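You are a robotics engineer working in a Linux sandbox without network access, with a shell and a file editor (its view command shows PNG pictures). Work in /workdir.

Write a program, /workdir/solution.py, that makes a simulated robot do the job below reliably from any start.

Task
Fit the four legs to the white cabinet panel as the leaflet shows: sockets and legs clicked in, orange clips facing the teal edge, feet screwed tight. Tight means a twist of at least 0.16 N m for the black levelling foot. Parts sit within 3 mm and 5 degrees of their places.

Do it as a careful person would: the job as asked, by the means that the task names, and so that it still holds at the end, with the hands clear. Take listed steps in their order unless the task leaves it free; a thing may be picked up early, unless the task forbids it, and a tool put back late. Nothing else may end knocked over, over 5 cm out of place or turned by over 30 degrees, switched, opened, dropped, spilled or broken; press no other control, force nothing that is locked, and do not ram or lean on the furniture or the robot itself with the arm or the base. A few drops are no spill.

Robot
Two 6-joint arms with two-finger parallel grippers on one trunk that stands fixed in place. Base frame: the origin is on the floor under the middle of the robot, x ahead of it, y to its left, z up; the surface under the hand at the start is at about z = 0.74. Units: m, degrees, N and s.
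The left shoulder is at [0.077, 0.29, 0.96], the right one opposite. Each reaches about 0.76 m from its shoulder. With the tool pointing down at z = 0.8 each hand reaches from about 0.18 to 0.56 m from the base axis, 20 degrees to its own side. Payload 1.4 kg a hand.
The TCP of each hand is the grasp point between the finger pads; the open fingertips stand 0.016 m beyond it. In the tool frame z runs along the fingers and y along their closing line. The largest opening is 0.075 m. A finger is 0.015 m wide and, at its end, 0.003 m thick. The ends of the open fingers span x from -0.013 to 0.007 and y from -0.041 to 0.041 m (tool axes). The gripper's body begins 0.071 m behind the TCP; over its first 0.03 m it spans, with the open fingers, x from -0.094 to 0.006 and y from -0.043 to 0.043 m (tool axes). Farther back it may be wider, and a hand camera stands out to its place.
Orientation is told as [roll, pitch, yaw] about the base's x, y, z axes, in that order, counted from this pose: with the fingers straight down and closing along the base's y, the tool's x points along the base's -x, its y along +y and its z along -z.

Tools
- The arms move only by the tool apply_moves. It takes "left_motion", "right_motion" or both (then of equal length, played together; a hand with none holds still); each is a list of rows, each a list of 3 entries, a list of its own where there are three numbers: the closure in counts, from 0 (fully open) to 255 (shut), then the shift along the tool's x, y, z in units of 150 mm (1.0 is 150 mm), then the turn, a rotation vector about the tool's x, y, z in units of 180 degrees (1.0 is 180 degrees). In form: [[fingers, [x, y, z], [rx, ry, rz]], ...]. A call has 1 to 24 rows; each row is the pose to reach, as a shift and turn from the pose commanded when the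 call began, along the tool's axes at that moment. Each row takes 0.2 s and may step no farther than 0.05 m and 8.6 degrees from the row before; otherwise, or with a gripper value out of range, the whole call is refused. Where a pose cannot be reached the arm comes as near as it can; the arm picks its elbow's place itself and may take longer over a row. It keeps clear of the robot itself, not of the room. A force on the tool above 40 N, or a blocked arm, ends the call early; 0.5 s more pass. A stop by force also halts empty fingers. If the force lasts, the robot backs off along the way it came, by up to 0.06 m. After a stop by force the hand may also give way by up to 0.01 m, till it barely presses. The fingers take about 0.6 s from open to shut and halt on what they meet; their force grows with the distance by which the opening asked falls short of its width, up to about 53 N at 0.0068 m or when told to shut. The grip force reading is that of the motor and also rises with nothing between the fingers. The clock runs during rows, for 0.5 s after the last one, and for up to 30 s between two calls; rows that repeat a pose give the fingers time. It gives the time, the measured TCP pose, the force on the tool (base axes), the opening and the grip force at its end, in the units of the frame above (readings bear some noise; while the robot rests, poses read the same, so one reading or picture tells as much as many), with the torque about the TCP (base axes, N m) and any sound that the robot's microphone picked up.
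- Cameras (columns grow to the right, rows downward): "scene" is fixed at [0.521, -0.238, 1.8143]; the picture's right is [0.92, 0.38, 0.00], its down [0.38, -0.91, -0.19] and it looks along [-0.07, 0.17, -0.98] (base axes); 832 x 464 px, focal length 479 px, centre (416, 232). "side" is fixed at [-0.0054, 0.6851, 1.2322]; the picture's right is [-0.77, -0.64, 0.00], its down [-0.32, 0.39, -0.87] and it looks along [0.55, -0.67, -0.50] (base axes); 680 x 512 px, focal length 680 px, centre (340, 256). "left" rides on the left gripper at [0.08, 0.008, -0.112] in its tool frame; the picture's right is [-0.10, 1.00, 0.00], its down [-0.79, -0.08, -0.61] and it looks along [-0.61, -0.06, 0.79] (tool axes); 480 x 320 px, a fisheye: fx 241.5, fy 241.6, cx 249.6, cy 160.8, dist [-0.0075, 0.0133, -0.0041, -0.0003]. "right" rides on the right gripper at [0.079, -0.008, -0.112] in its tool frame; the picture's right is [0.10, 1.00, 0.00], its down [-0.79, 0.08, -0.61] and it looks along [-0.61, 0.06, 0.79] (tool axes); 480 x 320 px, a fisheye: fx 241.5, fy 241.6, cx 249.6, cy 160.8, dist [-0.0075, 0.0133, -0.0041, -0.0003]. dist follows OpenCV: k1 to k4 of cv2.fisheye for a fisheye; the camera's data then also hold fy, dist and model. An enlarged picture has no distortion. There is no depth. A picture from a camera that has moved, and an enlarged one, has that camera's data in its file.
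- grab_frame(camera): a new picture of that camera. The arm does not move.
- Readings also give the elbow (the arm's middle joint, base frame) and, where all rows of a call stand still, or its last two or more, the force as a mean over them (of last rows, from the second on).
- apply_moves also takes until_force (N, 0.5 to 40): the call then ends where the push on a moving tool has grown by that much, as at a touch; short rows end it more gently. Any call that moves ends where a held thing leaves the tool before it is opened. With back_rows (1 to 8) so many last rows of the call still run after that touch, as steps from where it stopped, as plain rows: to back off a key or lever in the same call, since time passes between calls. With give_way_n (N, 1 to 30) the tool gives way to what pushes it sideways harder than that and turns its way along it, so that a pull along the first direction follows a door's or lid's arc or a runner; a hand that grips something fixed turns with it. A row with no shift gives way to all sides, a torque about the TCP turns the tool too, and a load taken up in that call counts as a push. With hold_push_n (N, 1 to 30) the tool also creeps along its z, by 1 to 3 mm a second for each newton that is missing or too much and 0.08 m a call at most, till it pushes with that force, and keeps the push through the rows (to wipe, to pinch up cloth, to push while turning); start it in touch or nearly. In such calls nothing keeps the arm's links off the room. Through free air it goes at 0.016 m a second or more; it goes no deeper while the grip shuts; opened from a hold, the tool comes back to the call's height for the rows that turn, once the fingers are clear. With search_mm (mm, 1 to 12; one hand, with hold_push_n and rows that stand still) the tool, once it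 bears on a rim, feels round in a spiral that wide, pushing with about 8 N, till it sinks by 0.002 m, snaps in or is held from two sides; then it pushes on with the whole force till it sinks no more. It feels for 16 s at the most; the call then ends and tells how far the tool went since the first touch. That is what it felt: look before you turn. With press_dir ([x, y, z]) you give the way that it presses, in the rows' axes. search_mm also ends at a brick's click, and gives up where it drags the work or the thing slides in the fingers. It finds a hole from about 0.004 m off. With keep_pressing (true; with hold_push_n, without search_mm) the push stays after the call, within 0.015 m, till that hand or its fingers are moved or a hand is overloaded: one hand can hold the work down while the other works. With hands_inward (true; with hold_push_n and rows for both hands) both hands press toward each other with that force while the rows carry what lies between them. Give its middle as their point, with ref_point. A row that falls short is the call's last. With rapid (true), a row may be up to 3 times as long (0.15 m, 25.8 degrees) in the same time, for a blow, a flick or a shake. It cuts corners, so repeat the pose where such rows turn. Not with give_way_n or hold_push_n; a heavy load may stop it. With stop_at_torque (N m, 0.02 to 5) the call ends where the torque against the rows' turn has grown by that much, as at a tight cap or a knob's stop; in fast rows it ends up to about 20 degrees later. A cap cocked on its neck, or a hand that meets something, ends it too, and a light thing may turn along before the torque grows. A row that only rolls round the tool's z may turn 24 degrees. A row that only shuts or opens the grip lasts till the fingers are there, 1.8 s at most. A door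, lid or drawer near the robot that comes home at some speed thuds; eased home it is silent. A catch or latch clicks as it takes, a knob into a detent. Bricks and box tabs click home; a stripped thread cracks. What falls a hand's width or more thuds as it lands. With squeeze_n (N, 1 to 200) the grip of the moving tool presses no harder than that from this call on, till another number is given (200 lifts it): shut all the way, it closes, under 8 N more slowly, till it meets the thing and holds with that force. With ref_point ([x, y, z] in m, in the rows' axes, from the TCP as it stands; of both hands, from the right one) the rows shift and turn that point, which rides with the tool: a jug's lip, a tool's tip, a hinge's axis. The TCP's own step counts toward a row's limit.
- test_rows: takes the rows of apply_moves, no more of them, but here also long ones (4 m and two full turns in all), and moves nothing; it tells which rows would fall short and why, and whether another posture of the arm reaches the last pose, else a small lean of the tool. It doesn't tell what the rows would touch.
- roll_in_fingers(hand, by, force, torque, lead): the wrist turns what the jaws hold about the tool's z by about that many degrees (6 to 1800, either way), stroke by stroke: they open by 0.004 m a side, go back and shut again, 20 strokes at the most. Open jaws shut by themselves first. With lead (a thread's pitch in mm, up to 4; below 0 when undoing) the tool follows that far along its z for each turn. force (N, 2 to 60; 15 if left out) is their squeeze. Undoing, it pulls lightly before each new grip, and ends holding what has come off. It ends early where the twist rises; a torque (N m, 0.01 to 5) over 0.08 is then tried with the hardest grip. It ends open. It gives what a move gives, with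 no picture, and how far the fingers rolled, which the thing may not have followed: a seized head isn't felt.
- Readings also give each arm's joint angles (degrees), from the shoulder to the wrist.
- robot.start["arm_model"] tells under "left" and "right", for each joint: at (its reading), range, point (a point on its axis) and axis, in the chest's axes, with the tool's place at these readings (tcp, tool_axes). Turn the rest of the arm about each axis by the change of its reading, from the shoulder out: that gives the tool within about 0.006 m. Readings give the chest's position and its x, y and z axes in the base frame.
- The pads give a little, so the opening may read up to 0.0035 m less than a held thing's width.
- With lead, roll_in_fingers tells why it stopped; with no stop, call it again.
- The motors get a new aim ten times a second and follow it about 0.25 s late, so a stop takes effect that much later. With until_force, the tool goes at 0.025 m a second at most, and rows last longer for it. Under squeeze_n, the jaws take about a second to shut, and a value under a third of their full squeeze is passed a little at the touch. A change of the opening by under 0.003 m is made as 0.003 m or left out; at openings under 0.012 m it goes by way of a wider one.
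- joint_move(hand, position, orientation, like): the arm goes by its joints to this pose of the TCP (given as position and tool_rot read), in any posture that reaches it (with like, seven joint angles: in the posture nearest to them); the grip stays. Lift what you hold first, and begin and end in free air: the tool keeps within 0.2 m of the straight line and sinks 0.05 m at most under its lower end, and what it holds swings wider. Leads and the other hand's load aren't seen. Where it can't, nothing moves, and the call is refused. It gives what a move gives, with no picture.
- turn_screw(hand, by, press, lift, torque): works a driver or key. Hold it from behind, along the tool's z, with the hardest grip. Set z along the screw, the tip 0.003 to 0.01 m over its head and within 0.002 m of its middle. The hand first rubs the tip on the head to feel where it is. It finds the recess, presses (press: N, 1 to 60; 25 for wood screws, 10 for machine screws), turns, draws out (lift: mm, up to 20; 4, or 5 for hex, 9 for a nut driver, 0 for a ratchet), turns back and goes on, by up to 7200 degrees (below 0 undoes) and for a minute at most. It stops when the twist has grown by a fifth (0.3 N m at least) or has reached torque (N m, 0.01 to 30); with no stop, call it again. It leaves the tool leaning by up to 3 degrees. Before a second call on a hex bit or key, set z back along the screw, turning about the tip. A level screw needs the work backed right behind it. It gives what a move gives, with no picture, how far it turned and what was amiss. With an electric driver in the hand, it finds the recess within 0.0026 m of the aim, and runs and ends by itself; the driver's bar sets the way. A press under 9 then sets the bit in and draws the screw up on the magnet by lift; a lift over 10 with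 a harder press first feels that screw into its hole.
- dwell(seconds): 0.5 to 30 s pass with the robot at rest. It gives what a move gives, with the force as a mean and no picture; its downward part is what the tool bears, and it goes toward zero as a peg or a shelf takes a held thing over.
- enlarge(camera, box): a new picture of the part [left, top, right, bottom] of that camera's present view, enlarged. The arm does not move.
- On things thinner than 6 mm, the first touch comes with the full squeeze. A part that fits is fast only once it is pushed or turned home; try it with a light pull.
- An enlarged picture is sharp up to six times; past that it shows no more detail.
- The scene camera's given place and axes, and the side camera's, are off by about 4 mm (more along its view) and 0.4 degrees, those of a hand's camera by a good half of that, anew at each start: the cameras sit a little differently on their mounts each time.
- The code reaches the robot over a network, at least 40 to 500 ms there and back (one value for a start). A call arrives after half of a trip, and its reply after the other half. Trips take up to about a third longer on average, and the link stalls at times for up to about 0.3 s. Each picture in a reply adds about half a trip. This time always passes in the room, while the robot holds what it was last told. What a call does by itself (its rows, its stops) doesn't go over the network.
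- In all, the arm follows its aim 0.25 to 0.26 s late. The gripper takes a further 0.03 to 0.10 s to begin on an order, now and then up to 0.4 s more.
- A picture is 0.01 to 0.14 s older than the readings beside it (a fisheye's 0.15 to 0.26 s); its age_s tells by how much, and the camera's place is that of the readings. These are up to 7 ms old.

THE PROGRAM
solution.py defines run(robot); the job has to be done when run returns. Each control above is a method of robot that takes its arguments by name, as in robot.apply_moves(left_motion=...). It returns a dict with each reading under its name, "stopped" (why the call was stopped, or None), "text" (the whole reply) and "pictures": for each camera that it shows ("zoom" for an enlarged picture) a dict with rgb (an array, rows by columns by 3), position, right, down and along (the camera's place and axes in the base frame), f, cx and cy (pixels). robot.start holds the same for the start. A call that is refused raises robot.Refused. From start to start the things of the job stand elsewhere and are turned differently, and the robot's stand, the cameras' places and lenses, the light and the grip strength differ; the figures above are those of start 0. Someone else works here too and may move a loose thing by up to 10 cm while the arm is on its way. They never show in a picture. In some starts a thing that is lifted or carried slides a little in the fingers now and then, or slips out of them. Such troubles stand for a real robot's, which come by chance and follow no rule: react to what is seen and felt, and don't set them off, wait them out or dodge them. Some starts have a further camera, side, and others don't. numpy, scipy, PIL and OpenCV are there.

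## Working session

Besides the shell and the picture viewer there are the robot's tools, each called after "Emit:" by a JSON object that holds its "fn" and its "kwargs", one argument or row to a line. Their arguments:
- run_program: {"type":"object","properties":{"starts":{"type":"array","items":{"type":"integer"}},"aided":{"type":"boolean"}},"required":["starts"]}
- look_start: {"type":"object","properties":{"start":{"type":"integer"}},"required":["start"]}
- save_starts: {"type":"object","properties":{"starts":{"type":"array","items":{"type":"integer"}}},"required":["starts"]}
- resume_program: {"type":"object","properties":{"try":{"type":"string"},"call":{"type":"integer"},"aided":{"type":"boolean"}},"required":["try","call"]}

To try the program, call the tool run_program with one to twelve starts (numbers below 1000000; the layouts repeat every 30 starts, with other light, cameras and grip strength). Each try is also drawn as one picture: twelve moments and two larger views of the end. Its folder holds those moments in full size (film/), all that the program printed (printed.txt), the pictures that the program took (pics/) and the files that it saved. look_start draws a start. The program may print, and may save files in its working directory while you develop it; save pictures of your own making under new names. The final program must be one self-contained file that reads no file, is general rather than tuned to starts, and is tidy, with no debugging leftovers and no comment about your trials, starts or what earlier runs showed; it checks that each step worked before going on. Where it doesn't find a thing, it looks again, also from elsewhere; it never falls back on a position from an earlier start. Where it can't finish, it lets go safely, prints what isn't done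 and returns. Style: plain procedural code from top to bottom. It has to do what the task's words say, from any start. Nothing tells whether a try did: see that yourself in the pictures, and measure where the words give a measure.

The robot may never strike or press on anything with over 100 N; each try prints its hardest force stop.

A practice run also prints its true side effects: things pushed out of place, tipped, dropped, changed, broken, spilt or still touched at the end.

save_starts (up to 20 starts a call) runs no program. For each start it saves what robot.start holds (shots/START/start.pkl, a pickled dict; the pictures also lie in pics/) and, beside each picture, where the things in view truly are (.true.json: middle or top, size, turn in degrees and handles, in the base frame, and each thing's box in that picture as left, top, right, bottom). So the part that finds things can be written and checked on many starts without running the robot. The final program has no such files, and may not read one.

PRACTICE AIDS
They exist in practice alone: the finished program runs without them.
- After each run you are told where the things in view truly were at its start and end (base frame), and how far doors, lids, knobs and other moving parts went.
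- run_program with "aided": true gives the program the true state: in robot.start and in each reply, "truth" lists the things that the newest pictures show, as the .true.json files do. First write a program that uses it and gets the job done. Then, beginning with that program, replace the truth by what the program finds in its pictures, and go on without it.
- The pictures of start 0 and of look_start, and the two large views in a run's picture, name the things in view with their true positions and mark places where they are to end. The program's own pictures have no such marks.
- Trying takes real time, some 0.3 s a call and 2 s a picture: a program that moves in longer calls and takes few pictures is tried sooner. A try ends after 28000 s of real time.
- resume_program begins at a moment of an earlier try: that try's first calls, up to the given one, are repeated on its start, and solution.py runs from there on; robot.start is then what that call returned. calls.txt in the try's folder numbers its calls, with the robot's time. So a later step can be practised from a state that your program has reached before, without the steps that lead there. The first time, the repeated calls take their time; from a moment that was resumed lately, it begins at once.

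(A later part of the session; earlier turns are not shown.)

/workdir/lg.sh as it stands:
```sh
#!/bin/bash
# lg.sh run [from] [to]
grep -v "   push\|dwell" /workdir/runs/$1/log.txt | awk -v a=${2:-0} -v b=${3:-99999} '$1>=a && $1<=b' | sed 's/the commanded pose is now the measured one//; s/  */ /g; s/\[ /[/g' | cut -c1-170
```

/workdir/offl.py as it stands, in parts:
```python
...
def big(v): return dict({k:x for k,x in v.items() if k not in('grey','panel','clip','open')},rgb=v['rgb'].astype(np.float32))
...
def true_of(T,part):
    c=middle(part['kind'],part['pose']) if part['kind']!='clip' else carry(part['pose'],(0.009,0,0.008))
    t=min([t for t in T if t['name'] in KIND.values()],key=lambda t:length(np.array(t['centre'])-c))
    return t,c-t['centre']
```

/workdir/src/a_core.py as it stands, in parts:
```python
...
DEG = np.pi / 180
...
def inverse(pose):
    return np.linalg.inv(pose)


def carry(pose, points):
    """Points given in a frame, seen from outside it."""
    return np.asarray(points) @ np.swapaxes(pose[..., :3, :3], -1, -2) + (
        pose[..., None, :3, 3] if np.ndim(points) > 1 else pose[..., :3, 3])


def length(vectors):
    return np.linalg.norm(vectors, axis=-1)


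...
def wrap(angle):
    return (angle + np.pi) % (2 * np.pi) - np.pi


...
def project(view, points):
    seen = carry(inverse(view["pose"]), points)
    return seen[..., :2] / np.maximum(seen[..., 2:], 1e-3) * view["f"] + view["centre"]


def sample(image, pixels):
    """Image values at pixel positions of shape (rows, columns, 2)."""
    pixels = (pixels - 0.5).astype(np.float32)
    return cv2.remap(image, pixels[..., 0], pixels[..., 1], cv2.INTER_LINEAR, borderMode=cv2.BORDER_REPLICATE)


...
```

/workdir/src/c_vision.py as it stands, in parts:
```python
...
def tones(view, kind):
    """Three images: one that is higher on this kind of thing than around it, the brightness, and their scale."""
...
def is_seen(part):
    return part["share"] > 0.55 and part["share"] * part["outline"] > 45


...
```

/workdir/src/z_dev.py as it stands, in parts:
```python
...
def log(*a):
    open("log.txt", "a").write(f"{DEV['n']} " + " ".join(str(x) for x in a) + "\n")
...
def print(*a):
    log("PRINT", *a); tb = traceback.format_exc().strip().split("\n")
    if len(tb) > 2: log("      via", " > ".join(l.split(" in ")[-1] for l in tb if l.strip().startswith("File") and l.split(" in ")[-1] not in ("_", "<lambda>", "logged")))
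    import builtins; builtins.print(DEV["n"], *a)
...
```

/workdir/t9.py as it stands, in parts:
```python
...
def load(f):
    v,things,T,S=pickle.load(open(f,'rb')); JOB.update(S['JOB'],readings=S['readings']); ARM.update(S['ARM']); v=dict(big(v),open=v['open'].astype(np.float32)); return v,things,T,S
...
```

Emit:
{"fn": "run_program", "kwargs": {
  "starts": [61,62,63,64,65,66,67,69],
  "aided": true
}}

```text
start 61: the program ran to its end; ended at 3933 s after 1653 calls; force stops 0; side effects: none; picture: runs/033_start61/film.png
truly, at the start (base frame, m): white cabinet panel middle [0.502, 0.07, 0.749], turned -90.0 degrees; orange plinth clip middle [0.64, 0.365, 0.748], turned 85.0 degrees; orange plinth clip middle [0.747, -0.194, 0.748], turned 4.0 degrees; black leg socket middle [0.32, 0.127, 0.76], turned -26.0 degrees; grey cabinet leg middle [0.33, 0.299, 0.756], turned -47.0 degrees; black levelling foot middle [0.504, 0.369, 0.757], turned 86.0 degrees; black leg socket middle [0.512, -0.168, 0.764], turned -83.0 degrees; grey cabinet leg middle [0.489, -0.256, 0.756], turned -71.0 degrees; black levelling foot middle [0.281, -0.271, 0.757], turned -55.0 degrees; black leg socket middle [0.405, 0.278, 0.76], turned -156.0 degrees; grey cabinet leg middle [0.604, 0.438, 0.756], turned -7.0 degrees; black levelling foot middle [0.351, 0.397, 0.757], turned 26.0 degrees; black leg socket middle [0.601, -0.156, 0.764], turned -83.0 degrees; grey cabinet leg middle [0.333, -0.106, 0.756], turned 158.0 degrees; black levelling foot middle [0.419, -0.137, 0.757], turned -100.0 degrees; socket rack middle [0.556, -0.162, 0.748], turned -83.0 degrees
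truly, at the end (base frame, m): white cabinet panel middle [0.5, 0.07, 0.749], turned -93.0 degrees; orange plinth clip middle [0.415, -0.032, 0.794], turned -90.0 degrees; orange plinth clip middle [0.423, 0.178, 0.794], turned -90.0 degrees; black leg socket middle [0.432, 0.178, 0.766], turned 36.0 degrees; grey cabinet leg middle [0.573, -0.038, 0.813], turned 97.0 degrees; black levelling foot middle [0.582, 0.171, 0.859], turned -21.0 degrees; black leg socket middle [0.423, -0.032, 0.766], turned -116.0 degrees; grey cabinet leg middle [0.423, -0.032, 0.813], turned -165.0 degrees; black levelling foot middle [0.281, -0.271, 0.757], turned -55.0 degrees; black leg socket middle [0.582, 0.171, 0.766], turned 131.0 degrees; grey cabinet leg middle [0.432, 0.178, 0.813], turned 131.0 degrees; black levelling foot middle [0.423, -0.032, 0.859], turned 81.0 degrees; black leg socket middle [0.573, -0.038, 0.766], turned 20.0 degrees; grey cabinet leg middle [0.582, 0.171, 0.813], turned -127.0 degrees; black levelling foot middle [0.573, -0.038, 0.859], turned -28.0 degrees; shelf pin box middle [0.374, -0.568, 0.903], turned -86.0 degrees
248 Setback: the panel is not where it was.
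268 Setback: the leg is not where it was.
279 Setback: the leg is not where it was.
350 Setback: the leg is not where it was.
396 Setback: the leg does not click in.
419 Setback: the leg does not click in.
440 Setback: the leg is not where it was.
478 Setback: the panel is not where it was.
631 Setback: the left hand is held up.
652 Setback: the left hand is held up.
671 Setback: the left hand is held up.
1193 Setback: no foot can be reached.
1245 Setback: no foot can be reached.
1305 Setback: no foot can be reached.
1361 Setback: no foot can be reached.
1415 Setback: no foot can be reached.
1467 Setback: no foot can be reached.
1528 Setback: no foot can be reached.
1595 Setback: no foot can be reached.
1646 Setback: no foot can be reached.
1653 Not done: [('foot', 2)]

start 62: the program ran to its end; ended at 2326 s after 1438 calls; force stops 0; side effects: none; picture: runs/033_start62/film.png
truly, at the start (base frame, m): white cabinet panel middle [0.432, -0.029, 0.749], turned -92.0 degrees; orange plinth clip middle [0.563, 0.221, 0.748], turned 175.0 degrees; orange plinth clip middle [0.649, -0.358, 0.748], turned -112.0 degrees; black leg socket middle [0.377, 0.227, 0.764], turned -82.0 degrees; grey cabinet leg middle [0.238, 0.315, 0.756], turned -106.0 degrees; black levelling foot middle [0.229, 0.2, 0.757], turned 158.0 degrees; black leg socket middle [0.411, -0.27, 0.764], turned -87.0 degrees; grey cabinet leg middle [0.491, -0.4, 0.756], turned 140.0 degrees; black levelling foot middle [0.204, -0.132, 0.757], turned 45.0 degrees; black leg socket middle [0.466, 0.239, 0.764], turned -82.0 degrees; grey cabinet leg middle [0.498, 0.35, 0.756], turned 43.0 degrees; black levelling foot middle [0.344, 0.333, 0.757], turned -34.0 degrees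; black leg socket middle [0.569, -0.257, 0.76], turned 153.0 degrees; grey cabinet leg middle [0.378, -0.365, 0.756], turned -74.0 degrees; black levelling foot middle [0.259, -0.233, 0.757], turned -172.0 degrees; socket rack middle [0.421, 0.233, 0.748], turned -82.0 degrees
truly, at the end (base frame, m): white cabinet panel middle [0.431, -0.029, 0.749], turned -94.0 degrees; orange plinth clip middle [0.357, 0.081, 0.794], turned -93.0 degrees; orange plinth clip middle [0.343, -0.129, 0.794], turned -94.0 degrees; black leg socket middle [0.366, 0.08, 0.766], turned 141.0 degrees; grey cabinet leg middle [0.366, 0.08, 0.813], turned -51.0 degrees; black levelling foot middle [0.366, 0.08, 0.859], turned 90.0 degrees; black leg socket middle [0.502, -0.139, 0.766], turned -136.0 degrees; grey cabinet leg middle [0.353, -0.129, 0.813], turned -177.0 degrees; black levelling foot middle [0.353, -0.129, 0.859], turned -177.0 degrees; black leg socket middle [0.516, 0.07, 0.766], turned -29.0 degrees; grey cabinet leg middle [0.516, 0.07, 0.813], turned 89.0 degrees; black levelling foot middle [0.516, 0.07, 0.859], turned -78.0 degrees; black leg socket middle [0.353, -0.129, 0.766], turned -140.0 degrees; grey cabinet leg middle [0.502, -0.139, 0.813], turned 138.0 degrees; black levelling foot middle [0.502, -0.139, 0.859], turned -45.0 degrees; shelf pin box middle [0.274, -0.668, 0.903], turned -86.0 degrees
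243 Setback: the socket does not stand in its place.
323 Setback: the leg is not where it was.
556 Setback: the leg does not go in.
645 Setback: the right arm stopped: stopped in row 4 (right hand): the held thing left the tool; the commanded pose is now the measured one.
700 Setback: the panel is not where it was.
708 Setback: the right arm does not reach there.
804 Setback: the panel is not where it was.
1438 All done.

start 63: the program ran to its end; ended at 2005 s after 1054 calls; force stops 0; side effects: none; picture: runs/033_start63/film.png
truly, at the start (base frame, m): white cabinet panel middle [0.478, 0.02, 0.749], turned -92.0 degrees; orange plinth clip middle [0.498, 0.36, 0.748], turned -117.0 degrees; orange plinth clip middle [0.568, -0.302, 0.748], turned 129.0 degrees; black leg socket middle [0.392, 0.293, 0.76], turned 152.0 degrees; grey cabinet leg middle [0.296, 0.339, 0.756], turned -22.0 degrees; black levelling foot middle [0.301, 0.244, 0.757], turned 13.0 degrees; black leg socket middle [0.385, -0.201, 0.76], turned -108.0 degrees; grey cabinet leg middle [0.261, -0.029, 0.756], turned 40.0 degrees; black levelling foot middle [0.473, -0.344, 0.757], turned 12.0 degrees; black leg socket middle [0.671, 0.329, 0.76], turned 6.0 degrees; grey cabinet leg middle [0.384, 0.377, 0.756], turned -78.0 degrees; black levelling foot middle [0.29, 0.121, 0.757], turned -22.0 degrees; black leg socket middle [0.684, -0.311, 0.76], turned -2.0 degrees; grey cabinet leg middle [0.452, -0.266, 0.756], turned -116.0 degrees; black levelling foot middle [0.332, -0.284, 0.757], turned -171.0 degrees; socket rack middle [0.485, -0.197, 0.748], turned -90.0 degrees
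truly, at the end (base frame, m): white cabinet panel middle [0.473, 0.02, 0.749], turned -93.0 degrees; orange plinth clip middle [0.386, -0.08, 0.794], turned -95.0 degrees; orange plinth clip middle [0.398, 0.129, 0.794], turned -92.0 degrees; black leg socket middle [0.557, 0.12, 0.766], turned -56.0 degrees; grey cabinet leg middle [0.557, 0.12, 0.813], turned -165.0 degrees; black levelling foot middle [0.395, -0.081, 0.859], turned -52.0 degrees; black leg socket middle [0.545, -0.09, 0.766], turned 41.0 degrees; grey cabinet leg middle [0.407, 0.129, 0.813], turned 80.0 degrees; black levelling foot middle [0.407, 0.129, 0.859], turned -123.0 degrees; black leg socket middle [0.407, 0.129, 0.766], turned -81.0 degrees; grey cabinet leg middle [0.545, -0.09, 0.813], turned -75.0 degrees; black levelling foot middle [0.557, 0.12, 0.859], turned 100.0 degrees; black leg socket middle [0.395, -0.081, 0.766], turned -1.0 degrees; grey cabinet leg middle [0.395, -0.081, 0.813], turned -94.0 degrees; black levelling foot middle [0.545, -0.09, 0.859], turned -54.0 degrees; shelf pin box middle [0.324, -0.618, 0.903], turned -86.0 degrees
262 Setback: the leg is not where it was.
275 Setback: the leg is not where it was.
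343 Setback: the left arm stopped: stopped in row 3 (left hand): the held thing left the tool; the commanded pose is now the measured one.
1054 All done.

start 64: the program ran to its end; ended at 1932 s after 1004 calls; force stops 0; side effects: none; picture: runs/033_start64/film.png
truly, at the start (base frame, m): white cabinet panel middle [0.491, 0.014, 0.749], turned -86.0 degrees; orange plinth clip middle [0.639, 0.359, 0.748], turned -4.0 degrees; orange plinth clip middle [0.593, -0.327, 0.748], turned -122.0 degrees; black leg socket middle [0.372, 0.219, 0.76], turned 88.0 degrees; grey cabinet leg middle [0.526, 0.304, 0.756], turned 80.0 degrees; black levelling foot middle [0.343, 0.321, 0.757], turned -106.0 degrees; black leg socket middle [0.461, -0.2, 0.764], turned -87.0 degrees; grey cabinet leg middle [0.34, -0.228, 0.756], turned 106.0 degrees; black levelling foot middle [0.302, -0.326, 0.757], turned -78.0 degrees; black leg socket middle [0.53, 0.235, 0.764], turned -87.0 degrees; grey cabinet leg middle [0.292, 0.049, 0.756], turned 40.0 degrees; black levelling foot middle [0.442, 0.383, 0.757], turned -144.0 degrees; black leg socket middle [0.647, -0.227, 0.76], turned -162.0 degrees; grey cabinet leg middle [0.473, -0.297, 0.756], turned 46.0 degrees; black levelling foot middle [0.293, -0.137, 0.757], turned 69.0 degrees; socket rack middle [0.506, -0.197, 0.748], turned -87.0 degrees
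truly, at the end (base frame, m): white cabinet panel middle [0.488, 0.01, 0.749], turned -86.0 degrees; orange plinth clip middle [0.401, 0.11, 0.794], turned -87.0 degrees; orange plinth clip middle [0.413, -0.1, 0.794], turned -88.0 degrees; black leg socket middle [0.409, 0.11, 0.766], turned 33.0 degrees; grey cabinet leg middle [0.559, 0.12, 0.813], turned 88.0 degrees; black levelling foot middle [0.409, 0.11, 0.859], turned 144.0 degrees; black leg socket middle [0.572, -0.09, 0.766], turned 10.0 degrees; grey cabinet leg middle [0.572, -0.09, 0.813], turned -110.0 degrees; black levelling foot middle [0.423, -0.099, 0.859], turned 36.0 degrees; black leg socket middle [0.559, 0.12, 0.766], turned -75.0 degrees; grey cabinet leg middle [0.423, -0.099, 0.813], turned 165.0 degrees; black levelling foot middle [0.559, 0.12, 0.859], turned 174.0 degrees; black leg socket middle [0.423, -0.099, 0.766], turned 122.0 degrees; grey cabinet leg middle [0.409, 0.11, 0.813], turned 91.0 degrees; black levelling foot middle [0.572, -0.09, 0.859], turned -34.0 degrees; shelf pin box middle [0.324, -0.618, 0.903], turned -86.0 degrees
105 Setback: the left arm does not reach there.
130 Setback: the socket does not click in.
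343 Setback: the leg is not where it was.
1004 All done.

start 65: the program ran to its end; ended at 510 s after 287 calls; force stops 0; side effects: none; picture: runs/033_start65/film.png
truly, at the start (base frame, m): white cabinet panel middle [0.571, -0.086, 0.749], turned -90.0 degrees; orange plinth clip middle [0.716, 0.229, 0.748], turned 100.0 degrees; orange plinth clip middle [0.665, -0.404, 0.748], turned -138.0 degrees; black leg socket middle [0.49, 0.139, 0.764], turned -86.0 degrees; grey cabinet leg middle [0.499, 0.253, 0.756], turned -155.0 degrees; black levelling foot middle [0.355, 0.18, 0.757], turned -131.0 degrees; black leg socket middle [0.358, -0.25, 0.76], turned -147.0 degrees; grey cabinet leg middle [0.37, -0.41, 0.756], turned 133.0 degrees; black levelling foot middle [0.777, -0.383, 0.757], turned 128.0 degrees; black leg socket middle [0.58, 0.145, 0.764], turned -86.0 degrees; grey cabinet leg middle [0.624, 0.254, 0.756], turned -11.0 degrees; black levelling foot middle [0.442, 0.225, 0.757], turned -90.0 degrees; black leg socket middle [0.451, -0.297, 0.76], turned 95.0 degrees; grey cabinet leg middle [0.528, -0.412, 0.756], turned -122.0 degrees; black levelling foot middle [0.393, -0.078, 0.757], turned 76.0 degrees; socket rack middle [0.585, -0.297, 0.748], turned -90.0 degrees
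truly, at the end (base frame, m): white cabinet panel middle [0.57, -0.085, 0.749], turned -90.0 degrees; orange plinth clip middle [0.716, 0.229, 0.748], turned 100.0 degrees; orange plinth clip middle [0.665, -0.404, 0.748], turned -138.0 degrees; black leg socket middle [0.496, 0.02, 0.767], turned -160.0 degrees; grey cabinet leg middle [0.647, 0.021, 0.814], turned 162.0 degrees; black levelling foot middle [0.355, 0.18, 0.757], turned -131.0 degrees; black leg socket middle [0.499, -0.19, 0.767], turned 73.0 degrees; grey cabinet leg middle [0.37, -0.41, 0.756], turned 133.0 degrees; black levelling foot middle [0.777, -0.383, 0.757], turned 128.0 degrees; black leg socket middle [0.647, 0.021, 0.766], turned -96.0 degrees; grey cabinet leg middle [0.624, 0.254, 0.756], turned -11.0 degrees; black levelling foot middle [0.442, 0.225, 0.757], turned -90.0 degrees; black leg socket middle [0.648, -0.189, 0.766], turned 156.0 degrees; grey cabinet leg middle [0.528, -0.412, 0.756], turned -122.0 degrees; black levelling foot middle [0.393, -0.078, 0.757], turned 76.0 degrees; shelf pin box middle [0.424, -0.718, 0.903], turned -86.0 degrees
75 Setback: the left arm stopped: stopped in row 8 (left hand): the arm was blocked; the commanded pose is now the measured one.
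246 Setback: the leg cannot be reached.
255 Setback: the leg cannot be reached.
259 Setback: the leg cannot be reached.
263 Setback: the leg cannot be reached.
267 Setback: the leg cannot be reached.
271 Setback: the leg cannot be reached.
275 Setback: the leg cannot be reached.
279 Setback: the leg cannot be reached.
283 Setback: the leg cannot be reached.
287 Not done: [('leg', 0), ('leg', 1), ('leg', 2), ('leg', 3), ('clip', 2), ('clip', 3), ('foot', 0), ('foot', 1), ('foot', 2), ('foot', 3)]

start 66: the program ran to its end; ended at 1326 s after 636 calls; force stops 0; side effects: none; picture: runs/033_start66/film.png
truly, at the start (base frame, m): white cabinet panel middle [0.402, 0.02, 0.749], turned -90.0 degrees; orange plinth clip middle [0.5, 0.36, 0.748], turned 121.0 degrees; orange plinth clip middle [0.484, -0.306, 0.748], turned 168.0 degrees; black leg socket middle [0.399, 0.323, 0.76], turned 152.0 degrees; grey cabinet leg middle [0.671, 0.278, 0.756], turned 65.0 degrees; black levelling foot middle [0.221, 0.178, 0.757], turned -177.0 degrees; black leg socket middle [0.429, -0.212, 0.764], turned -80.0 degrees; grey cabinet leg middle [0.235, -0.058, 0.756], turned 162.0 degrees; black levelling foot middle [0.229, -0.202, 0.757], turned 16.0 degrees; black leg socket middle [0.561, 0.228, 0.76], turned 81.0 degrees; grey cabinet leg middle [0.618, 0.379, 0.756], turned -112.0 degrees; black levelling foot middle [0.23, 0.351, 0.757], turned 59.0 degrees; black leg socket middle [0.637, -0.307, 0.76], turned 157.0 degrees; grey cabinet leg middle [0.324, -0.207, 0.756], turned -34.0 degrees; black levelling foot middle [0.233, -0.292, 0.757], turned 18.0 degrees; socket rack middle [0.474, -0.204, 0.748], turned -80.0 degrees
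truly, at the end (base frame, m): white cabinet panel middle [0.402, 0.019, 0.749], turned -90.0 degrees; orange plinth clip middle [0.5, 0.36, 0.748], turned 121.0 degrees; orange plinth clip middle [0.484, -0.306, 0.748], turned 168.0 degrees; black leg socket middle [0.48, 0.124, 0.766], turned 20.0 degrees; grey cabinet leg middle [0.33, 0.124, 0.813], turned -150.0 degrees; black levelling foot middle [0.221, 0.178, 0.757], turned -177.0 degrees; black leg socket middle [0.479, -0.086, 0.766], turned -154.0 degrees; grey cabinet leg middle [0.479, -0.086, 0.813], turned -155.0 degrees; black levelling foot middle [0.229, -0.202, 0.757], turned 16.0 degrees; black leg socket middle [0.33, 0.125, 0.766], turned 10.0 degrees; grey cabinet leg middle [0.48, 0.124, 0.813], turned -135.0 degrees; black levelling foot middle [0.23, 0.351, 0.757], turned 59.0 degrees; black leg socket middle [0.329, -0.085, 0.766], turned -102.0 degrees; grey cabinet leg middle [0.329, -0.085, 0.813], turned 60.0 degrees; black levelling foot middle [0.233, -0.292, 0.757], turned 18.0 degrees; shelf pin box middle [0.274, -0.618, 0.903], turned -86.0 degrees
451 Setback: the leg does not click in.
472 Setback: the leg does not click in.
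494 Setback: the leg does not click in.
516 Setback: the leg does not click in.
538 Setback: the leg does not click in.
559 Setback: the leg does not click in.
581 Setback: the leg does not click in.
603 Setback: the leg does not click in.
628 Setback: the leg does not click in.
636 Not done: [('leg', 2), ('clip', 3), ('clip', 2), ('foot', 1), ('foot', 0), ('foot', 3), ('foot', 2)]

start 67: the program ran to its end; ended at 1187 s after 620 calls; force stops 0; side effects: none; picture: runs/033_start67/film.png
truly, at the start (base frame, m): white cabinet panel middle [0.352, -0.03, 0.749], turned -90.0 degrees; orange plinth clip middle [0.453, 0.297, 0.748], turned 124.0 degrees; orange plinth clip middle [0.511, -0.32, 0.748], turned 141.0 degrees; black leg socket middle [0.431, 0.185, 0.764], turned -88.0 degrees; grey cabinet leg middle [0.178, 0.095, 0.756], turned -166.0 degrees; black levelling foot middle [0.258, 0.184, 0.757], turned -73.0 degrees; black leg socket middle [0.611, -0.301, 0.76], turned -156.0 degrees; grey cabinet leg middle [0.512, -0.211, 0.756], turned 4.0 degrees; black levelling foot middle [0.309, -0.365, 0.757], turned -91.0 degrees; black leg socket middle [0.581, 0.3, 0.76], turned 131.0 degrees; grey cabinet leg middle [0.268, 0.363, 0.756], turned -155.0 degrees; black levelling foot middle [0.228, 0.272, 0.757], turned -94.0 degrees; black leg socket middle [0.276, -0.285, 0.76], turned -34.0 degrees; grey cabinet leg middle [0.195, -0.357, 0.756], turned 166.0 degrees; black levelling foot middle [0.185, -0.25, 0.757], turned -132.0 degrees; socket rack middle [0.375, -0.238, 0.748], turned -93.0 degrees
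truly, at the end (base frame, m): white cabinet panel middle [0.351, -0.03, 0.749], turned -90.0 degrees; orange plinth clip middle [0.453, 0.297, 0.748], turned 124.0 degrees; orange plinth clip middle [0.511, -0.32, 0.748], turned 141.0 degrees; black leg socket middle [0.429, 0.075, 0.766], turned 22.0 degrees; grey cabinet leg middle [0.178, 0.095, 0.756], turned -166.0 degrees; black levelling foot middle [0.258, 0.184, 0.757], turned -73.0 degrees; black leg socket middle [0.28, 0.075, 0.767], turned -16.0 degrees; grey cabinet leg middle [0.512, -0.211, 0.756], turned 4.0 degrees; black levelling foot middle [0.309, -0.365, 0.757], turned -91.0 degrees; black leg socket middle [0.716, 0.172, 0.763], turned -131.0 degrees; grey cabinet leg middle [0.268, 0.363, 0.756], turned -155.0 degrees; black levelling foot middle [0.228, 0.272, 0.757], turned -94.0 degrees; black leg socket middle [0.429, -0.135, 0.766], turned 35.0 degrees; grey cabinet leg middle [0.195, -0.357, 0.756], turned 166.0 degrees; black levelling foot middle [0.185, -0.25, 0.757], turned -132.0 degrees; shelf pin box middle [0.224, -0.668, 0.903], turned -86.0 degrees
178 Setback: the socket is not where it was.
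241 Setback: the socket is not where it was.
299 Setback: the socket is not where it was.
357 Setback: no socket can be reached.
404 Setback: the socket is not where it was.
432 Setback: no socket can be reached.
441 Setback: no socket can be reached.
471 Setback: the socket is not where it was.
541 Setback: no socket can be reached.
613 Setback: the socket is not where it was.
620 Not done: [('socket', 3), ('leg', 0), ('leg', 1), ('leg', 2), ('leg', 3), ('clip', 2), ('clip', 3), ('foot', 0), ('foot', 1), ('foot', 2), ('foot', 3)]

start 69: the program ran to its end; ended at 2495 s after 1216 calls; force stops 0; side effects: none; picture: runs/033_start69/film.png
truly, at the start (base frame, m): white cabinet panel middle [0.524, 0.069, 0.749], turned -91.0 degrees; orange plinth clip middle [0.585, 0.385, 0.748], turned -137.0 degrees; orange plinth clip middle [0.73, -0.27, 0.748], turned 25.0 degrees; black leg socket middle [0.332, 0.292, 0.76], turned -1.0 degrees; grey cabinet leg middle [0.746, 0.391, 0.756], turned 109.0 degrees; black levelling foot middle [0.446, 0.372, 0.757], turned 167.0 degrees; black leg socket middle [0.675, -0.175, 0.76], turned -141.0 degrees; grey cabinet leg middle [0.359, -0.291, 0.756], turned -108.0 degrees; black levelling foot middle [0.342, 0.0, 0.757], turned 82.0 degrees; black leg socket middle [0.62, 0.274, 0.764], turned -91.0 degrees; grey cabinet leg middle [0.35, 0.182, 0.756], turned 76.0 degrees; black levelling foot middle [0.335, 0.368, 0.757], turned 10.0 degrees; black leg socket middle [0.476, -0.203, 0.76], turned -78.0 degrees; grey cabinet leg middle [0.506, -0.298, 0.756], turned 143.0 degrees; black levelling foot middle [0.35, -0.21, 0.757], turned -172.0 degrees; shelf pin box middle [0.374, -0.568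, 0.903], turned -86.0 degrees
truly, at the end (base frame, m): white cabinet panel middle [0.519, 0.065, 0.749], turned -93.0 degrees; orange plinth clip middle [0.434, -0.035, 0.794], turned -92.0 degrees; orange plinth clip middle [0.443, 0.174, 0.794], turned -92.0 degrees; black leg socket middle [0.452, 0.174, 0.766], turned 156.0 degrees; grey cabinet leg middle [0.602, 0.167, 0.813], turned -156.0 degrees; black levelling foot middle [0.602, 0.167, 0.859], turned 111.0 degrees; black leg socket middle [0.592, -0.043, 0.766], turned -84.0 degrees; grey cabinet leg middle [0.442, -0.036, 0.813], turned 41.0 degrees; black levelling foot middle [0.592, -0.043, 0.859], turned 28.0 degrees; black leg socket middle [0.602, 0.167, 0.766], turned -73.0 degrees; grey cabinet leg middle [0.452, 0.174, 0.813], turned -137.0 degrees; black levelling foot middle [0.452, 0.174, 0.859], turned 46.0 degrees; black leg socket middle [0.442, -0.036, 0.766], turned -78.0 degrees; grey cabinet leg middle [0.592, -0.043, 0.813], turned 150.0 degrees; black levelling foot middle [0.442, -0.036, 0.859], turned 151.0 degrees; shelf pin box middle [0.374, -0.568, 0.903], turned -86.0 degrees
78 Setback: the right arm does not reach there.
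317 Setback: the right arm stopped: stopped in row 5 (right hand): the held thing left the tool; the commanded pose is now the measured one.
329 Setback: the leg is not where it was.
351 Setback: the right arm stopped: stopped in row 4 (right hand): the held thing left the tool; the commanded pose is now the measured one.
451 Setback: the leg does not click in.
686 Setback: the right hand is held up.
998 Setback: the right hand is held up.
1216 All done.
```

```bash
cd /workdir; tail -qn1 runs/033_*/log.txt; ./lg.sh 033_start66 400 500
```

```text
1653 END t 3264
1438 END t 2463
1054 END t 2159
1004 END t 1865
287 END t 469
636 END t 1143
620 END t 909
1216 END t 2652
406 at_hole share 1.00 found 129 moved [-0.7 -0.2 0.7] [-0.3 0.2 -0.4] | leg 0.83 153 top [2.7 0.1 1.6] tilt 2.4
411 ! ['heard: snap']
413 STEP ('leg', 2) t 668
413 plan left 5.5 [668.2 265.6 755.4] tilt 94 stage [400. 30.]
417 look_at share 0.99 found 147 moved [2.6 -0.1 1.2] 176deg err[1. 0.2 0.6] tilt 90/90
417 plan left 0.9 [670.7 265.5 756.6] tilt 90 
419 look_at share 1.00 found 149 moved [-3.9 2.8 1. ] 1deg err[-2.9 2.9 1.6] tilt 89/90
423 shut 0.0312 tilt 44
427 in_hand share 0.90 found 41 moved [-3.6 -0.2 5.8] [0.7 -2. 0.7] err[1.9 0.1 0.7] tilt 90/90
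430 in_hand share 0.85 found 56 moved [-1. 0.8 -1.3] [-0.6 -2.5 -0.6] err[-1.5 -0. -3.1] tilt 4/179
431 at_hole share 1.00 found 19 moved [-0.4 0.4 0. ] [0. 0. -0.2] | socket 1.00 45 top [0.6 0.6 0.1] tilt 1.0
434 enters True [-2.3 0.2 -10.3] tilt 49
435 sinks True [-2.3 0.4 4.5]
441 at_hole share 1.00 found 115 moved [0.3 1.1 0.2] [-0.1 0.1 -0. ] | leg 0.83 153 top [6.1 -1. 2.7] tilt 4.5
451 PRINT Setback: the leg does not click in.
451 via persist > fit_part > click_in
460 survey ccffff panel [403.6 6.7] 179.8 off [-1.4 -12.3 0. ]
460 STEP ('leg', 2) t 749
462 at_hole share 1.00 found 81 moved [0.4 0.8 0.1] [0.1 -0.1 0.1] | leg 0.96 150 top [3.4 0.6 3.8] tilt 3.5
472 PRINT Setback: the leg does not click in.
472 via persist > fit_part > click_in
481 survey ccffff panel [403.6 6.7] 179.8 off [-1.4 -12.3 0. ]
481 STEP ('leg', 2) t 800
483 at_hole share 1.00 found 65 moved [0.3 1.4 -0.4] [-0. -0.3 -0. ] | leg 0.91 154 top [3.2 4.3 3. ] tilt 5.5
494 PRINT Setback: the leg does not click in.
494 via persist > fit_part > click_in
```

```bash
cd /workdir && ./lg.sh 033_start65 40 256
```

```text
50 calibrate right [0.7 0.5 1.1 0.5 0.4 0.4 0.8 0.6 0.4 1.4]
50 STEP ('socket', 0) t 77
50 plan left 4.6 [583.6 139.4 764.5] tilt 2 
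55 look_at share 0.99 found 113 moved [-0.4 1.3 1. ] 2deg err[-1.5 0.8 1.5] tilt 0/0
59 shut 0.0419 tilt 45
62 in_hand share 0.91 found 89 moved [2.3 0.3 -0.3] [-0.6 -0.4 0.6] err[-0.5 -0.1 1.8] tilt 1/1
64 in_hand share 0.88 found 148 moved [-2. -0.2 -2.1] [0.2 8.4 -0.2] err[-2.4 -0.6 0.1] tilt 10/2
65 at_hole share 0.97 found 141 moved [1.5 -2.4 2.4] [-0.2 -0.2 -0. ]
74 ! stopped in row 8 (left hand): the arm was blocked; 
75 PRINT Setback: the left arm stopped: stopped in row 8 (left hand): the arm was blocked; .
75 via persist > fit_part > insert > enters > lean_on > move
79 in_hand share 0.84 found 90 moved [1.2 -0.1 1.5] [0. -7. -0.1] err[-2.9 -1.8 2.5] tilt 6/7
90 survey ccffffllllssss panel [578.7 -91. ] 179.8 off [4.7 -5. 0. ]
90 STEP ('socket', 0) t 137
90 plan left 4.6 [520.6 -59.6 779.3] tilt 1 
93 look_at share 0.93 found 126 moved [-2. 0.3 0.9] 2deg err[-3.1 -0.3 2.2] tilt 1/0
96 shut 0.0421 tilt 44
99 in_hand share 0.89 found 82 moved [-0.2 -0.7 1.7] [0.2 -0.9 -0.3] err[-1.3 -0.5 1.9] tilt 1/0
101 in_hand share 0.93 found 82 moved [-0.3 0.5 -0.2] [0.1 0.4 -0.2] err[-0.2 1.5 2.2] tilt 1/1
102 at_hole share 1.00 found 156 moved [1.4 0.6 1.5] [-0. -0.1 0.3]
110 enters True [-4.4 1.2 -9. ] tilt 44
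112 ! ['heard: snap']
112 sinks True [-3.6 0.3 -1.1]
115 STEP ('socket', 1) t 178
115 plan right 1.0 [455.3 -302.1 761.7] tilt 1 
121 look_at share 0.96 found 118 moved [-2.3 -1.7 -0.2] 1deg err[-2.7 -1.7 1.4] tilt 0/0
127 shut 0.0419 tilt 31
130 in_hand share 1.00 found 79 moved [-1.3 -1.8 0.4] [0.1 0.2 -0.1] err[-2. -2.5 1.5] tilt 0/1
132 in_hand share 0.95 found 78 moved [-0.9 1.2 1.2] [0.4 -0.5 -0.3] err[0.4 1.2 0.5] tilt 1/0
133 at_hole share 1.00 found 99 moved [-0.8 2.4 0.5] [-0. -0.1 0.5]
140 enters True [-0.4 -2.4 -8.6] tilt 30
142 ! ['heard: snap']
142 sinks True [-0.4 -0.2 -1.8]
145 STEP ('socket', 2) t 220
145 plan left 0.4 [490.6 132.2 764.5] tilt 2 
149 look_at share 1.00 found 110 moved [0.2 2.4 0.4] 2deg err[-0.9 1.6 0.9] tilt 1/0
152 shut 0.0416 tilt 16
155 in_hand share 0.98 found 69 moved [1.3 0.1 -1.6] [-0.3 4.8 0.1] err[-2. 0.2 1.7] tilt 4/1
157 in_hand share 1.00 found 68 moved [-0.5 -0.3 -0.1] [0. -0.4 -0. ] err[-2.7 -1.5 1.3] tilt 0/4
158 at_hole share 1.00 found 141 moved [-2.2 -2.6 -0.5] [-0.2 -0.1 0.1]
167 enters False [0.3 1.3 2.2] tilt 19
174 enters False [1. 0.7 2.1] tilt 19
182 enters False [-0.8 -1.5 2.4] tilt 19
189 enters True [-2.6 2.2 -5.6] tilt 19
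190 ! ['heard: snap']
190 sinks True [-0.5 3.9 2.8]
193 STEP ('socket', 3) t 294
193 plan right 0.3 [362.8 -255.7 761.5] tilt 1 
198 look_at share 0.98 found 99 moved [-0.4 0.5 0. ] 2deg err[-0.2 -0.1 1.6] tilt 1/0
203 shut 0.0426 tilt 1
206 in_hand share 1.00 found 59 moved [-1.1 0.4 1. ] [-0.1 0.3 0. ] err[-1.1 -0.1 0.7] tilt 1/0
209 in_hand share 1.00 found 67 moved [1.7 -2.8 -0.3] [0.6 0.5 -0. ] err[-2.9 -2.5 0.8] tilt 1/1
210 at_hole share 1.00 found 55 moved [-2.5 -1.4 -0. ] [0. -0. 0.1]
216 enters True [-0.5 -1.6 -6.3] tilt 1
218 ! ['heard: snap']
218 sinks True [0.1 -0.7 0.9]
221 STEP ('leg', 0) t 334
221 plan left 1.3 [502.4 246.7 755.1] tilt 90 
226 look_at share 0.93 found 146 moved [-1.1 3.8 -2.3] 0deg err[-2.4 2.6 -3.3] tilt 90/90
232 shut 0.0311 tilt 30
235 in_hand share 1.00 found 104 moved [0.4 0.1 -0.2] [0.4 -0.9 -0.8] err[-2.3 4.2 -1.9] tilt 89/89
238 in_hand share 0.98 found 103 moved [0.5 -0.7 -0.7] [-0. -0.8 0.1] err[-0.7 -1. 2.1] tilt 0/2
239 at_hole share 1.00 found 63 moved [0.4 0.2 0.1] [-0.1 -0.1 0.3] | socket 1.00 82 top [2.6 -0.2 2.5] tilt 0.5
242 enters True [-0.3 1.6 -17.9] tilt 58
243 sinks True [-0.3 0.4 1.5]
246 PRINT Setback: the leg cannot be reached.
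246 via persist > fit_part > click_in > reach_for
255 survey ccfffflll panel [576.9 -90.2] -179.3 off [3.9 -5.2 0. ]
255 STEP ('leg', 0) t 377
255 PRINT Setback: the leg cannot be reached.
255 via persist > fit_part > click_in > reach_for
```

```bash
cd /workdir && cat sheet.py | head -20; grep -h "look_at.* 1[5-9][0-9]deg" runs/033_*/log.txt | cut -c1-140; grep -H "tilt [0-9]*/1[0-9][0-9]" runs/033_*/log.txt | cut -c1-150; python sheet.py v/a.jpg 3 0.6 runs/033_start66/z_0417_at.jpg runs/033_start66/z_0419_at.jpg runs/033_start66/z_0427_hand.jpg runs/033_start66/z_0430_hand.jpg runs/033_start66/z_0441_hole.jpg runs/033_start66/z_0462_hole.jpg
```

```text
import sys
from PIL import Image, ImageDraw
def sheet(files, out, cols, scale=1.0, labels=None):
    ims=[Image.open(f).convert('RGB') if isinstance(f,str) else Image.fromarray(f) for f in files]
    w=int(max(i.width for i in ims)*scale); h=int(max(i.height for i in ims)*scale)
    rows=(len(ims)+cols-1)//cols
    S=Image.new('RGB',(w*cols,h*rows))
    for k,i in enumerate(ims):
        i=i.resize((int(i.width*scale),int(i.height*scale)),Image.LANCZOS)
        d=ImageDraw.Draw(i); t=labels[k] if labels else (files[k][-40:] if isinstance(files[k],str) else str(k))
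        d.rectangle((0,0,6*len(t)+4,12),fill=(0,0,0)); d.text((2,0),t,fill=(255,255,0))
        S.paste(i,((k%cols)*w,(k//cols)*h))
    S.save(out)
if __name__=='__main__':
    sheet(sys.argv[4:],sys.argv[1],int(sys.argv[2]),float(sys.argv[3]))
275   look_at share 0.88 found 42 moved [ 1.7  5.8 -0.1] 175deg err[ 0.8  5.6 -1. ] tilt 93/90
417   look_at share 0.99 found 147 moved [ 2.6 -0.1  1.2] 176deg err[1.  0.2 0.6] tilt 90/90
runs/033_start66/log.txt:430   in_hand share 0.85 found 56 moved [-1.   0.8 -1.3] [-0.6 -2.5 -0.6] err[-1.5 -0.  -3.1] tilt 4/179
```

View /workdir/v/a.jpg

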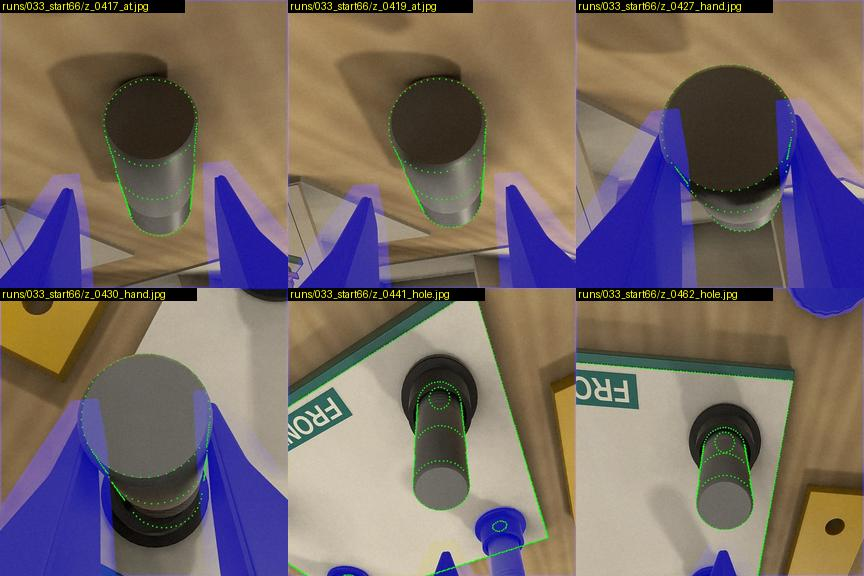

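```bash
cd /workdir && cat t9.py | head -20; grep -n "yaw\|thread" rs.py; cat > t20.py <<'EOF'
from offl import *
def ridge(view, leg):
    eye = carry(inverse(leg), view["pose"][:3, 3])
    around, z = np.meshgrid(np.arctan2(eye[1], eye[0]) + np.linspace(-0.8, 0.8, 7), np.linspace(0.003, 0.031, 57), indexing="ij")
    out=[];per=[];tone=[]
    for offset in (0, 0.066):
        pixels = project(view, carry(leg, np.stack([0.0155 * np.cos(around), 0.0155 * np.sin(around), z + offset], -1)))
        L=sample(tones(view, "leg")[1], pixels); op=sample(view["open"], pixels)
        shades = np.diff(np.log(L+30)) * op[:, 1:]
        out.append(np.abs(shades @ (np.hanning(56) * np.exp(2j * np.pi * z[0, 1:] / 0.004))).mean())
        per.append(length(pixels[3,-1]-pixels[3,0])/7); tone.append((L*op).sum()/max(op.sum(),1))
    return np.array(out),np.array(per),np.array(tone)
for f in sorted(glob.glob('runs/033_*/z_*_at.pkl')):
    v,things,T,S=pickle.load(open(f,'rb'))
    m=things[0]
    if m['kind']!='leg' or not is_seen(m): continue
    view=big(v); view['open']=v['open'].astype(np.float32)
    t,e=true_of(T,m)
    r,per,tone=ridge(view,m['pose'])
    az=np.arctan2(m['pose'][1,2],m['pose'][0,2])/DEG
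    print(f[9:24],r.round(3),per.round(1),tone.round(),'d',round(wrap((az-t['yaw'])*DEG)/DEG),t.get('tilt'))
EOF
python t20.py
```

```text
exec(open('/workdir/offl.py').read())
np.set_printoptions(precision=1)
def load(f):
    v,things,T,S=pickle.load(open(f,'rb')); JOB.update(S['JOB'],readings=S['readings']); ARM.update(S['ARM']); v=dict(big(v),open=v['open'].astype(np.float32)); return v,things,T,S
if __name__=='__main__':
  for f,hole,H in (('025_start0/z_0069',0,(530,75)),('025_start0/z_0111',0,(530,75)),('025_start0/z_0230',0,(530,75)),('025_start0/z_0268',1,(530,-135)),('020_start0/z_0145',2,(380,75)),('020_start0/z_0246',3,(380,-135))):
    v,things,T,S=load(f'runs/{f}_hole.pkl'); hand=[h for h in HANDS if ARM[h]['held']][0]
    part=held_part(hand); hide(v,[]); r=fit(v,'socket',part['pose'],(0.01,0.01,0.01,0.2,0.2,0.2),(0.003,0.002,0.001,0.001))
    t,_=true_of(T,part); true=np.array(t['centre'])*1000-(*H,758); c=middle('socket',r['pose']); ray=unit(c-v['pose'][:3,3])
    hide(v,[part]+JOB['loose']+JOB['fitted']); p=fit(v,'panel',things[-1]['pose'],(0.02,0.02,0.02,0.1,0.1,0.1),(0.003,0.002,0.001,0.001))
    h0=carry(things[-1]['pose'],HOLES[hole]); h1=carry(p['pose'],HOLES[hole])
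    print(f,'ray',ray,'same pic vs hand pic',(c-middle('socket',part['pose']))*1000,'rel err',(c-h0)*1000-true,'free panel',(h1-h0)*1000, vector_of(p['pose']@inverse(JOB['panel']['pose']))[3:]/DEG)
start61/z_0162_ [0.023 1.343] [17.  13.7] [293. 220.] d -90 90
start61/z_0202_ [0.006 0.047] [2.9 5.5] [385. 325.] d -90 90
start61/z_0237_ [0.017 0.512] [ 6.  10.4] [296. 223.] d -90 90
start61/z_0361_ [0.001 0.013] [2.  3.9] [380. 301.] d -91 90
start61/z_0451_ [0.014 0.275] [17.2  7.2] [285. 226.] d -1 90
start61/z_0469_ [0.019 0.581] [ 5.6 10.1] [355. 252.] d 90 90
start61/z_0497_ [0.002 0.013] [1.9 3.6] [392. 341.] d 89 90
start62/z_0189_ [0.002 0.056] [2.5 4.7] [380. 296.] d 89 90
start62/z_0231_ [0.047 0.338] [ 6.8 12.1] [245. 215.] d -91 90
start62/z_0264_ [0.024 0.087] [4.  7.8] [402. 275.] d 90 90
start62/z_0300_ [0.033 0.793] [13.2 10.1] [213. 215.] d 91 90
start62/z_0338_ [0.002 0.035] [2.2 4.2] [374. 186.] d -90 90
start62/z_0583_ [0.013 0.067] [3.4 6.8] [370. 213.] d 90 90
start62/z_0621_ [0.05  0.809] [12.5 22. ] [308. 244.] d 91 90
start62/z_0637_ [0.014 0.068] [2.9 5.7] [387. 196.] d -91 90
start62/z_0659_ [0.005 0.054] [2. 4.] [388. 198.] d -90 90
start62/z_0781_ [0.042 0.209] [5.1 9.4] [367. 275.] d -90 90
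start62/z_0824_ [0.019 0.055] [3.2 6.3] [435. 225.] d -90 90
start63/z_0243_ [0.032 0.434] [5.6 9.9] [261. 194.] d -68 90
start63/z_0287_ [0.011 0.389] [4.5 8.4] [354. 220.] d -90 90
start63/z_0305_ [0.01  0.259] [4.4 8. ] [372. 196.] d 90 90
start63/z_0337_ [0.005 0.066] [3.4 6.4] [340. 170.] d 91 90
start63/z_0356_ [0.017 0.059] [3.5 6.6] [355. 170.] d 90 90
start63/z_0400_ [0.023 0.457] [17.6 12. ] [281. 215.] d 91 90
start63/z_0442_ [0.052 0.398] [10.  13.3] [227. 268.] d 131 90
start63/z_0459_ [0.005 0.051] [2.5 4.7] [385. 274.] d -90 90
start64/z_0215_ [0.019 0.242] [18.1 13.4] [310. 278.] d -89 90
start64/z_0249_ [0.008 0.078] [4.  7.5] [463. 260.] d 90 90
start64/z_0284_ [0.014 1.091] [19.5 12.9] [342. 279.] d 89 90
start64/z_0317_ [0.032 0.137] [11.2  6.7] [307. 333.] d -92 90
start64/z_0356_ [0.002 0.006] [1.6 3.1] [404. 353.] d 90 90
start65/z_0226_ [0.016 1.56 ] [15.9 14.3] [332. 272.] d -90 90
start66/z_0311_ [0.035 0.214] [4.5 8.3] [350. 274.] d -89 90
start66/z_0346_ [0.01  0.071] [2.7 5.1] [423. 287.] d -90 90
start66/z_0378_ [0.008 0.113] [3.5 6.5] [345. 261.] d 90 90
start66/z_0417_ [0.024 0.048] [3.3 6.1] [301. 272.] d 90 90
start66/z_0419_ [0.015 0.039] [2.6 4.9] [335. 315.] d 90 90
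start69/z_0182_ [0.02  0.906] [13.9 20.4] [262. 204.] d 89 90
start69/z_0199_ [0.014 0.437] [ 5.8 10.9] [351. 221.] d 90 90
start69/z_0234_ [0.007 0.053] [1.6 3.1] [356. 194.] d 91 90
start69/z_0236_ [0.015 0.101] [2.8 5.4] [359. 205.] d 90 90
start69/z_0295_ [0.031 0.613] [ 6.4 11. ] [246. 199.] d -90 90
start69/z_0309_ [0.    0.003] [1.7 3.2] [  0. 215.] d -90 90
start69/z_0343_ [0.003 0.074] [2.  3.9] [451. 212.] d 90 90
start69/z_0419_ [0.004 0.073] [2.8 5.5] [416. 208.] d 90 90
start69/z_0471_ [0.02  1.161] [ 9.  13.5] [226. 209.] d -89 90
start69/z_0494_ [0.011 0.081] [2.7 5.2] [352. 253.] d -89 90
```

```bash
cd /workdir && ./lg.sh 033_start67 150 445 | grep -v "via\|STEP\|enters\|snap"
```

```text
165 in_hand share 0.94 found 66 moved [1.4 0.4 0.3] [-0. -4.9 0. ] err[-0.5 0.6 0.9] tilt 5/4
166 at_hole share 1.00 found 64 moved [-0.3 -0. -0.3] [-0.1 0. -0.2]
171 sinks True [-0.7 0.2 0.8]
174 plan left 0.4 [573.5 311.1 760.3] tilt 2 
178 look_at share 0.00 found 101 moved [8.6 -15.5 5.4] 104deg err[-103. -19.9 5.7] tilt 104/29
178 PRINT Setback: the socket is not where it was.
187 survey ccffffllllss panel [347.6 -18.4] 179.8 off [-6.4 11.6 0. ]
187 plan right 0.7 [603.8 -289. 760.5] tilt 3 
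189 look_at share 0.96 found 113 moved [-1. 0. 0.8] 3deg err[-1.9 0.5 1.4] tilt 1/0
195 shut 0.0418 tilt 23
198 in_hand share 1.00 found 73 moved [0.4 0.7 -1. ] [-0.2 3.2 0.1] err[-3. -1.6 2. ] tilt 3/1
201 in_hand share 0.97 found 72 moved [-1. -1. 0.2] [0.2 0. -0.1] err[1.6 0.4 1.7] tilt 1/3
202 at_hole share 1.00 found 71 moved [0.4 0.5 -0. ] [0.1 0.2 0.1]
233 sinks True [1.2 -0.8 1.1]
236 plan left 7.7 [686. 314.3 761.2] tilt 27 stage [320. 0.]
241 look_at share 0.35 found 101 moved [-8.8 -4.2 0. ] 57deg err[-29.4 -5.4 1.3] tilt 30/29
241 PRINT Setback: the socket is not where it was.
250 survey ccfffflllls panel [347.3 -18.1] 179.8 off [-6.7 11.9 0. ]
250 plan left 14.5 [709.5 315.4 760.8] tilt 28 drag
253 look_at share 0.85 found 128 moved [2.4 -0.3 1.2] 2deg err[-1.4 -1.9 2. ] tilt 29/29
270 survey ccffffllll panel [347.3 -18.1] 179.8 off [-6.7 11.9 0. ]
273 search []
277 search []
279 search [('socket', [724.0, 278.0, 760.0], np.float64(0.88))]
279 plan left 15.4 [724.4 278.2 759.6] tilt 30 drag
281 look_at share 0.71 found 126 moved [-0.4 -1.8 2.7] 3deg err[2.7 -1.5 2.3] tilt 27/29
297 survey ccfffflllls panel [347.3 -18.1] 179.8 off [-6.7 11.9 0. ]
297 plan left 15.3 [724. 276.4 762.3] tilt 27 drag
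299 look_at share 0.18 found 108 moved [-3.1 -13.8 3. ] 129deg err[21.7 15.7 5.3] tilt 104/29
299 PRINT Setback: the socket is not where it was.
308 survey ccffffllll panel [347.3 -18.1] 179.8 off [-6.7 11.9 0. ]
310 search []
314 search [('socket', [702.0, 245.0, 758.0], np.float64(0.59))]
316 search [('socket', [697.0, 250.0, 760.0], np.float64(0.67))]
320 search []
325 search []
327 search []
329 search []
333 search []
335 search []
337 search []
339 search []
341 search []
343 search []
345 search []
350 search []
352 search []
357 search []
357 PRINT Setback: no socket can be reached.
367 survey ccffffllll panel [347.3 -18.1] 179.8 off [-6.7 11.9 0. ]
369 search []
373 search [('foot', [696.0, 246.0, 757.0], np.float64(0.72))]
377 search []
379 search []
383 search [('socket', [702.0, 246.0, 761.0], np.float64(0.93))]
383 plan left 17.5 [701.8 246. 760.5] tilt 30 drag
385 look_at share 0.75 found 128 moved [-4.2 0.5 2. ] 2deg err[-1.7 -0.5 2.5] tilt 29/29
402 survey ccfffflllls panel [347.3 -18.1] 179.8 off [-6.7 11.9 0. ]
402 plan left 17.2 [697.6 246.4 762.5] tilt 29 drag
404 look_at share 0.32 found 113 moved [2.1 -17.4 -2.3] 47deg err[-10.6 5.1 -0.7] tilt 27/22
404 PRINT Setback: the socket is not where it was.
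413 survey ccffffllll panel [347.3 -18.1] 179.8 off [-6.7 11.9 0. ]
415 search []
419 search [('socket', [713.0, 221.0, 763.0], np.float64(0.75))]
421 search []
427 search []
432 search [('socket', [715.0, 222.0, 761.0], np.float64(0.88))]
432 PRINT Setback: no socket can be reached.
441 survey ccfffflllls panel [347.3 -18.1] 179.8 off [-6.7 11.9 0. ]
441 PRINT Setback: no socket can be reached.
```

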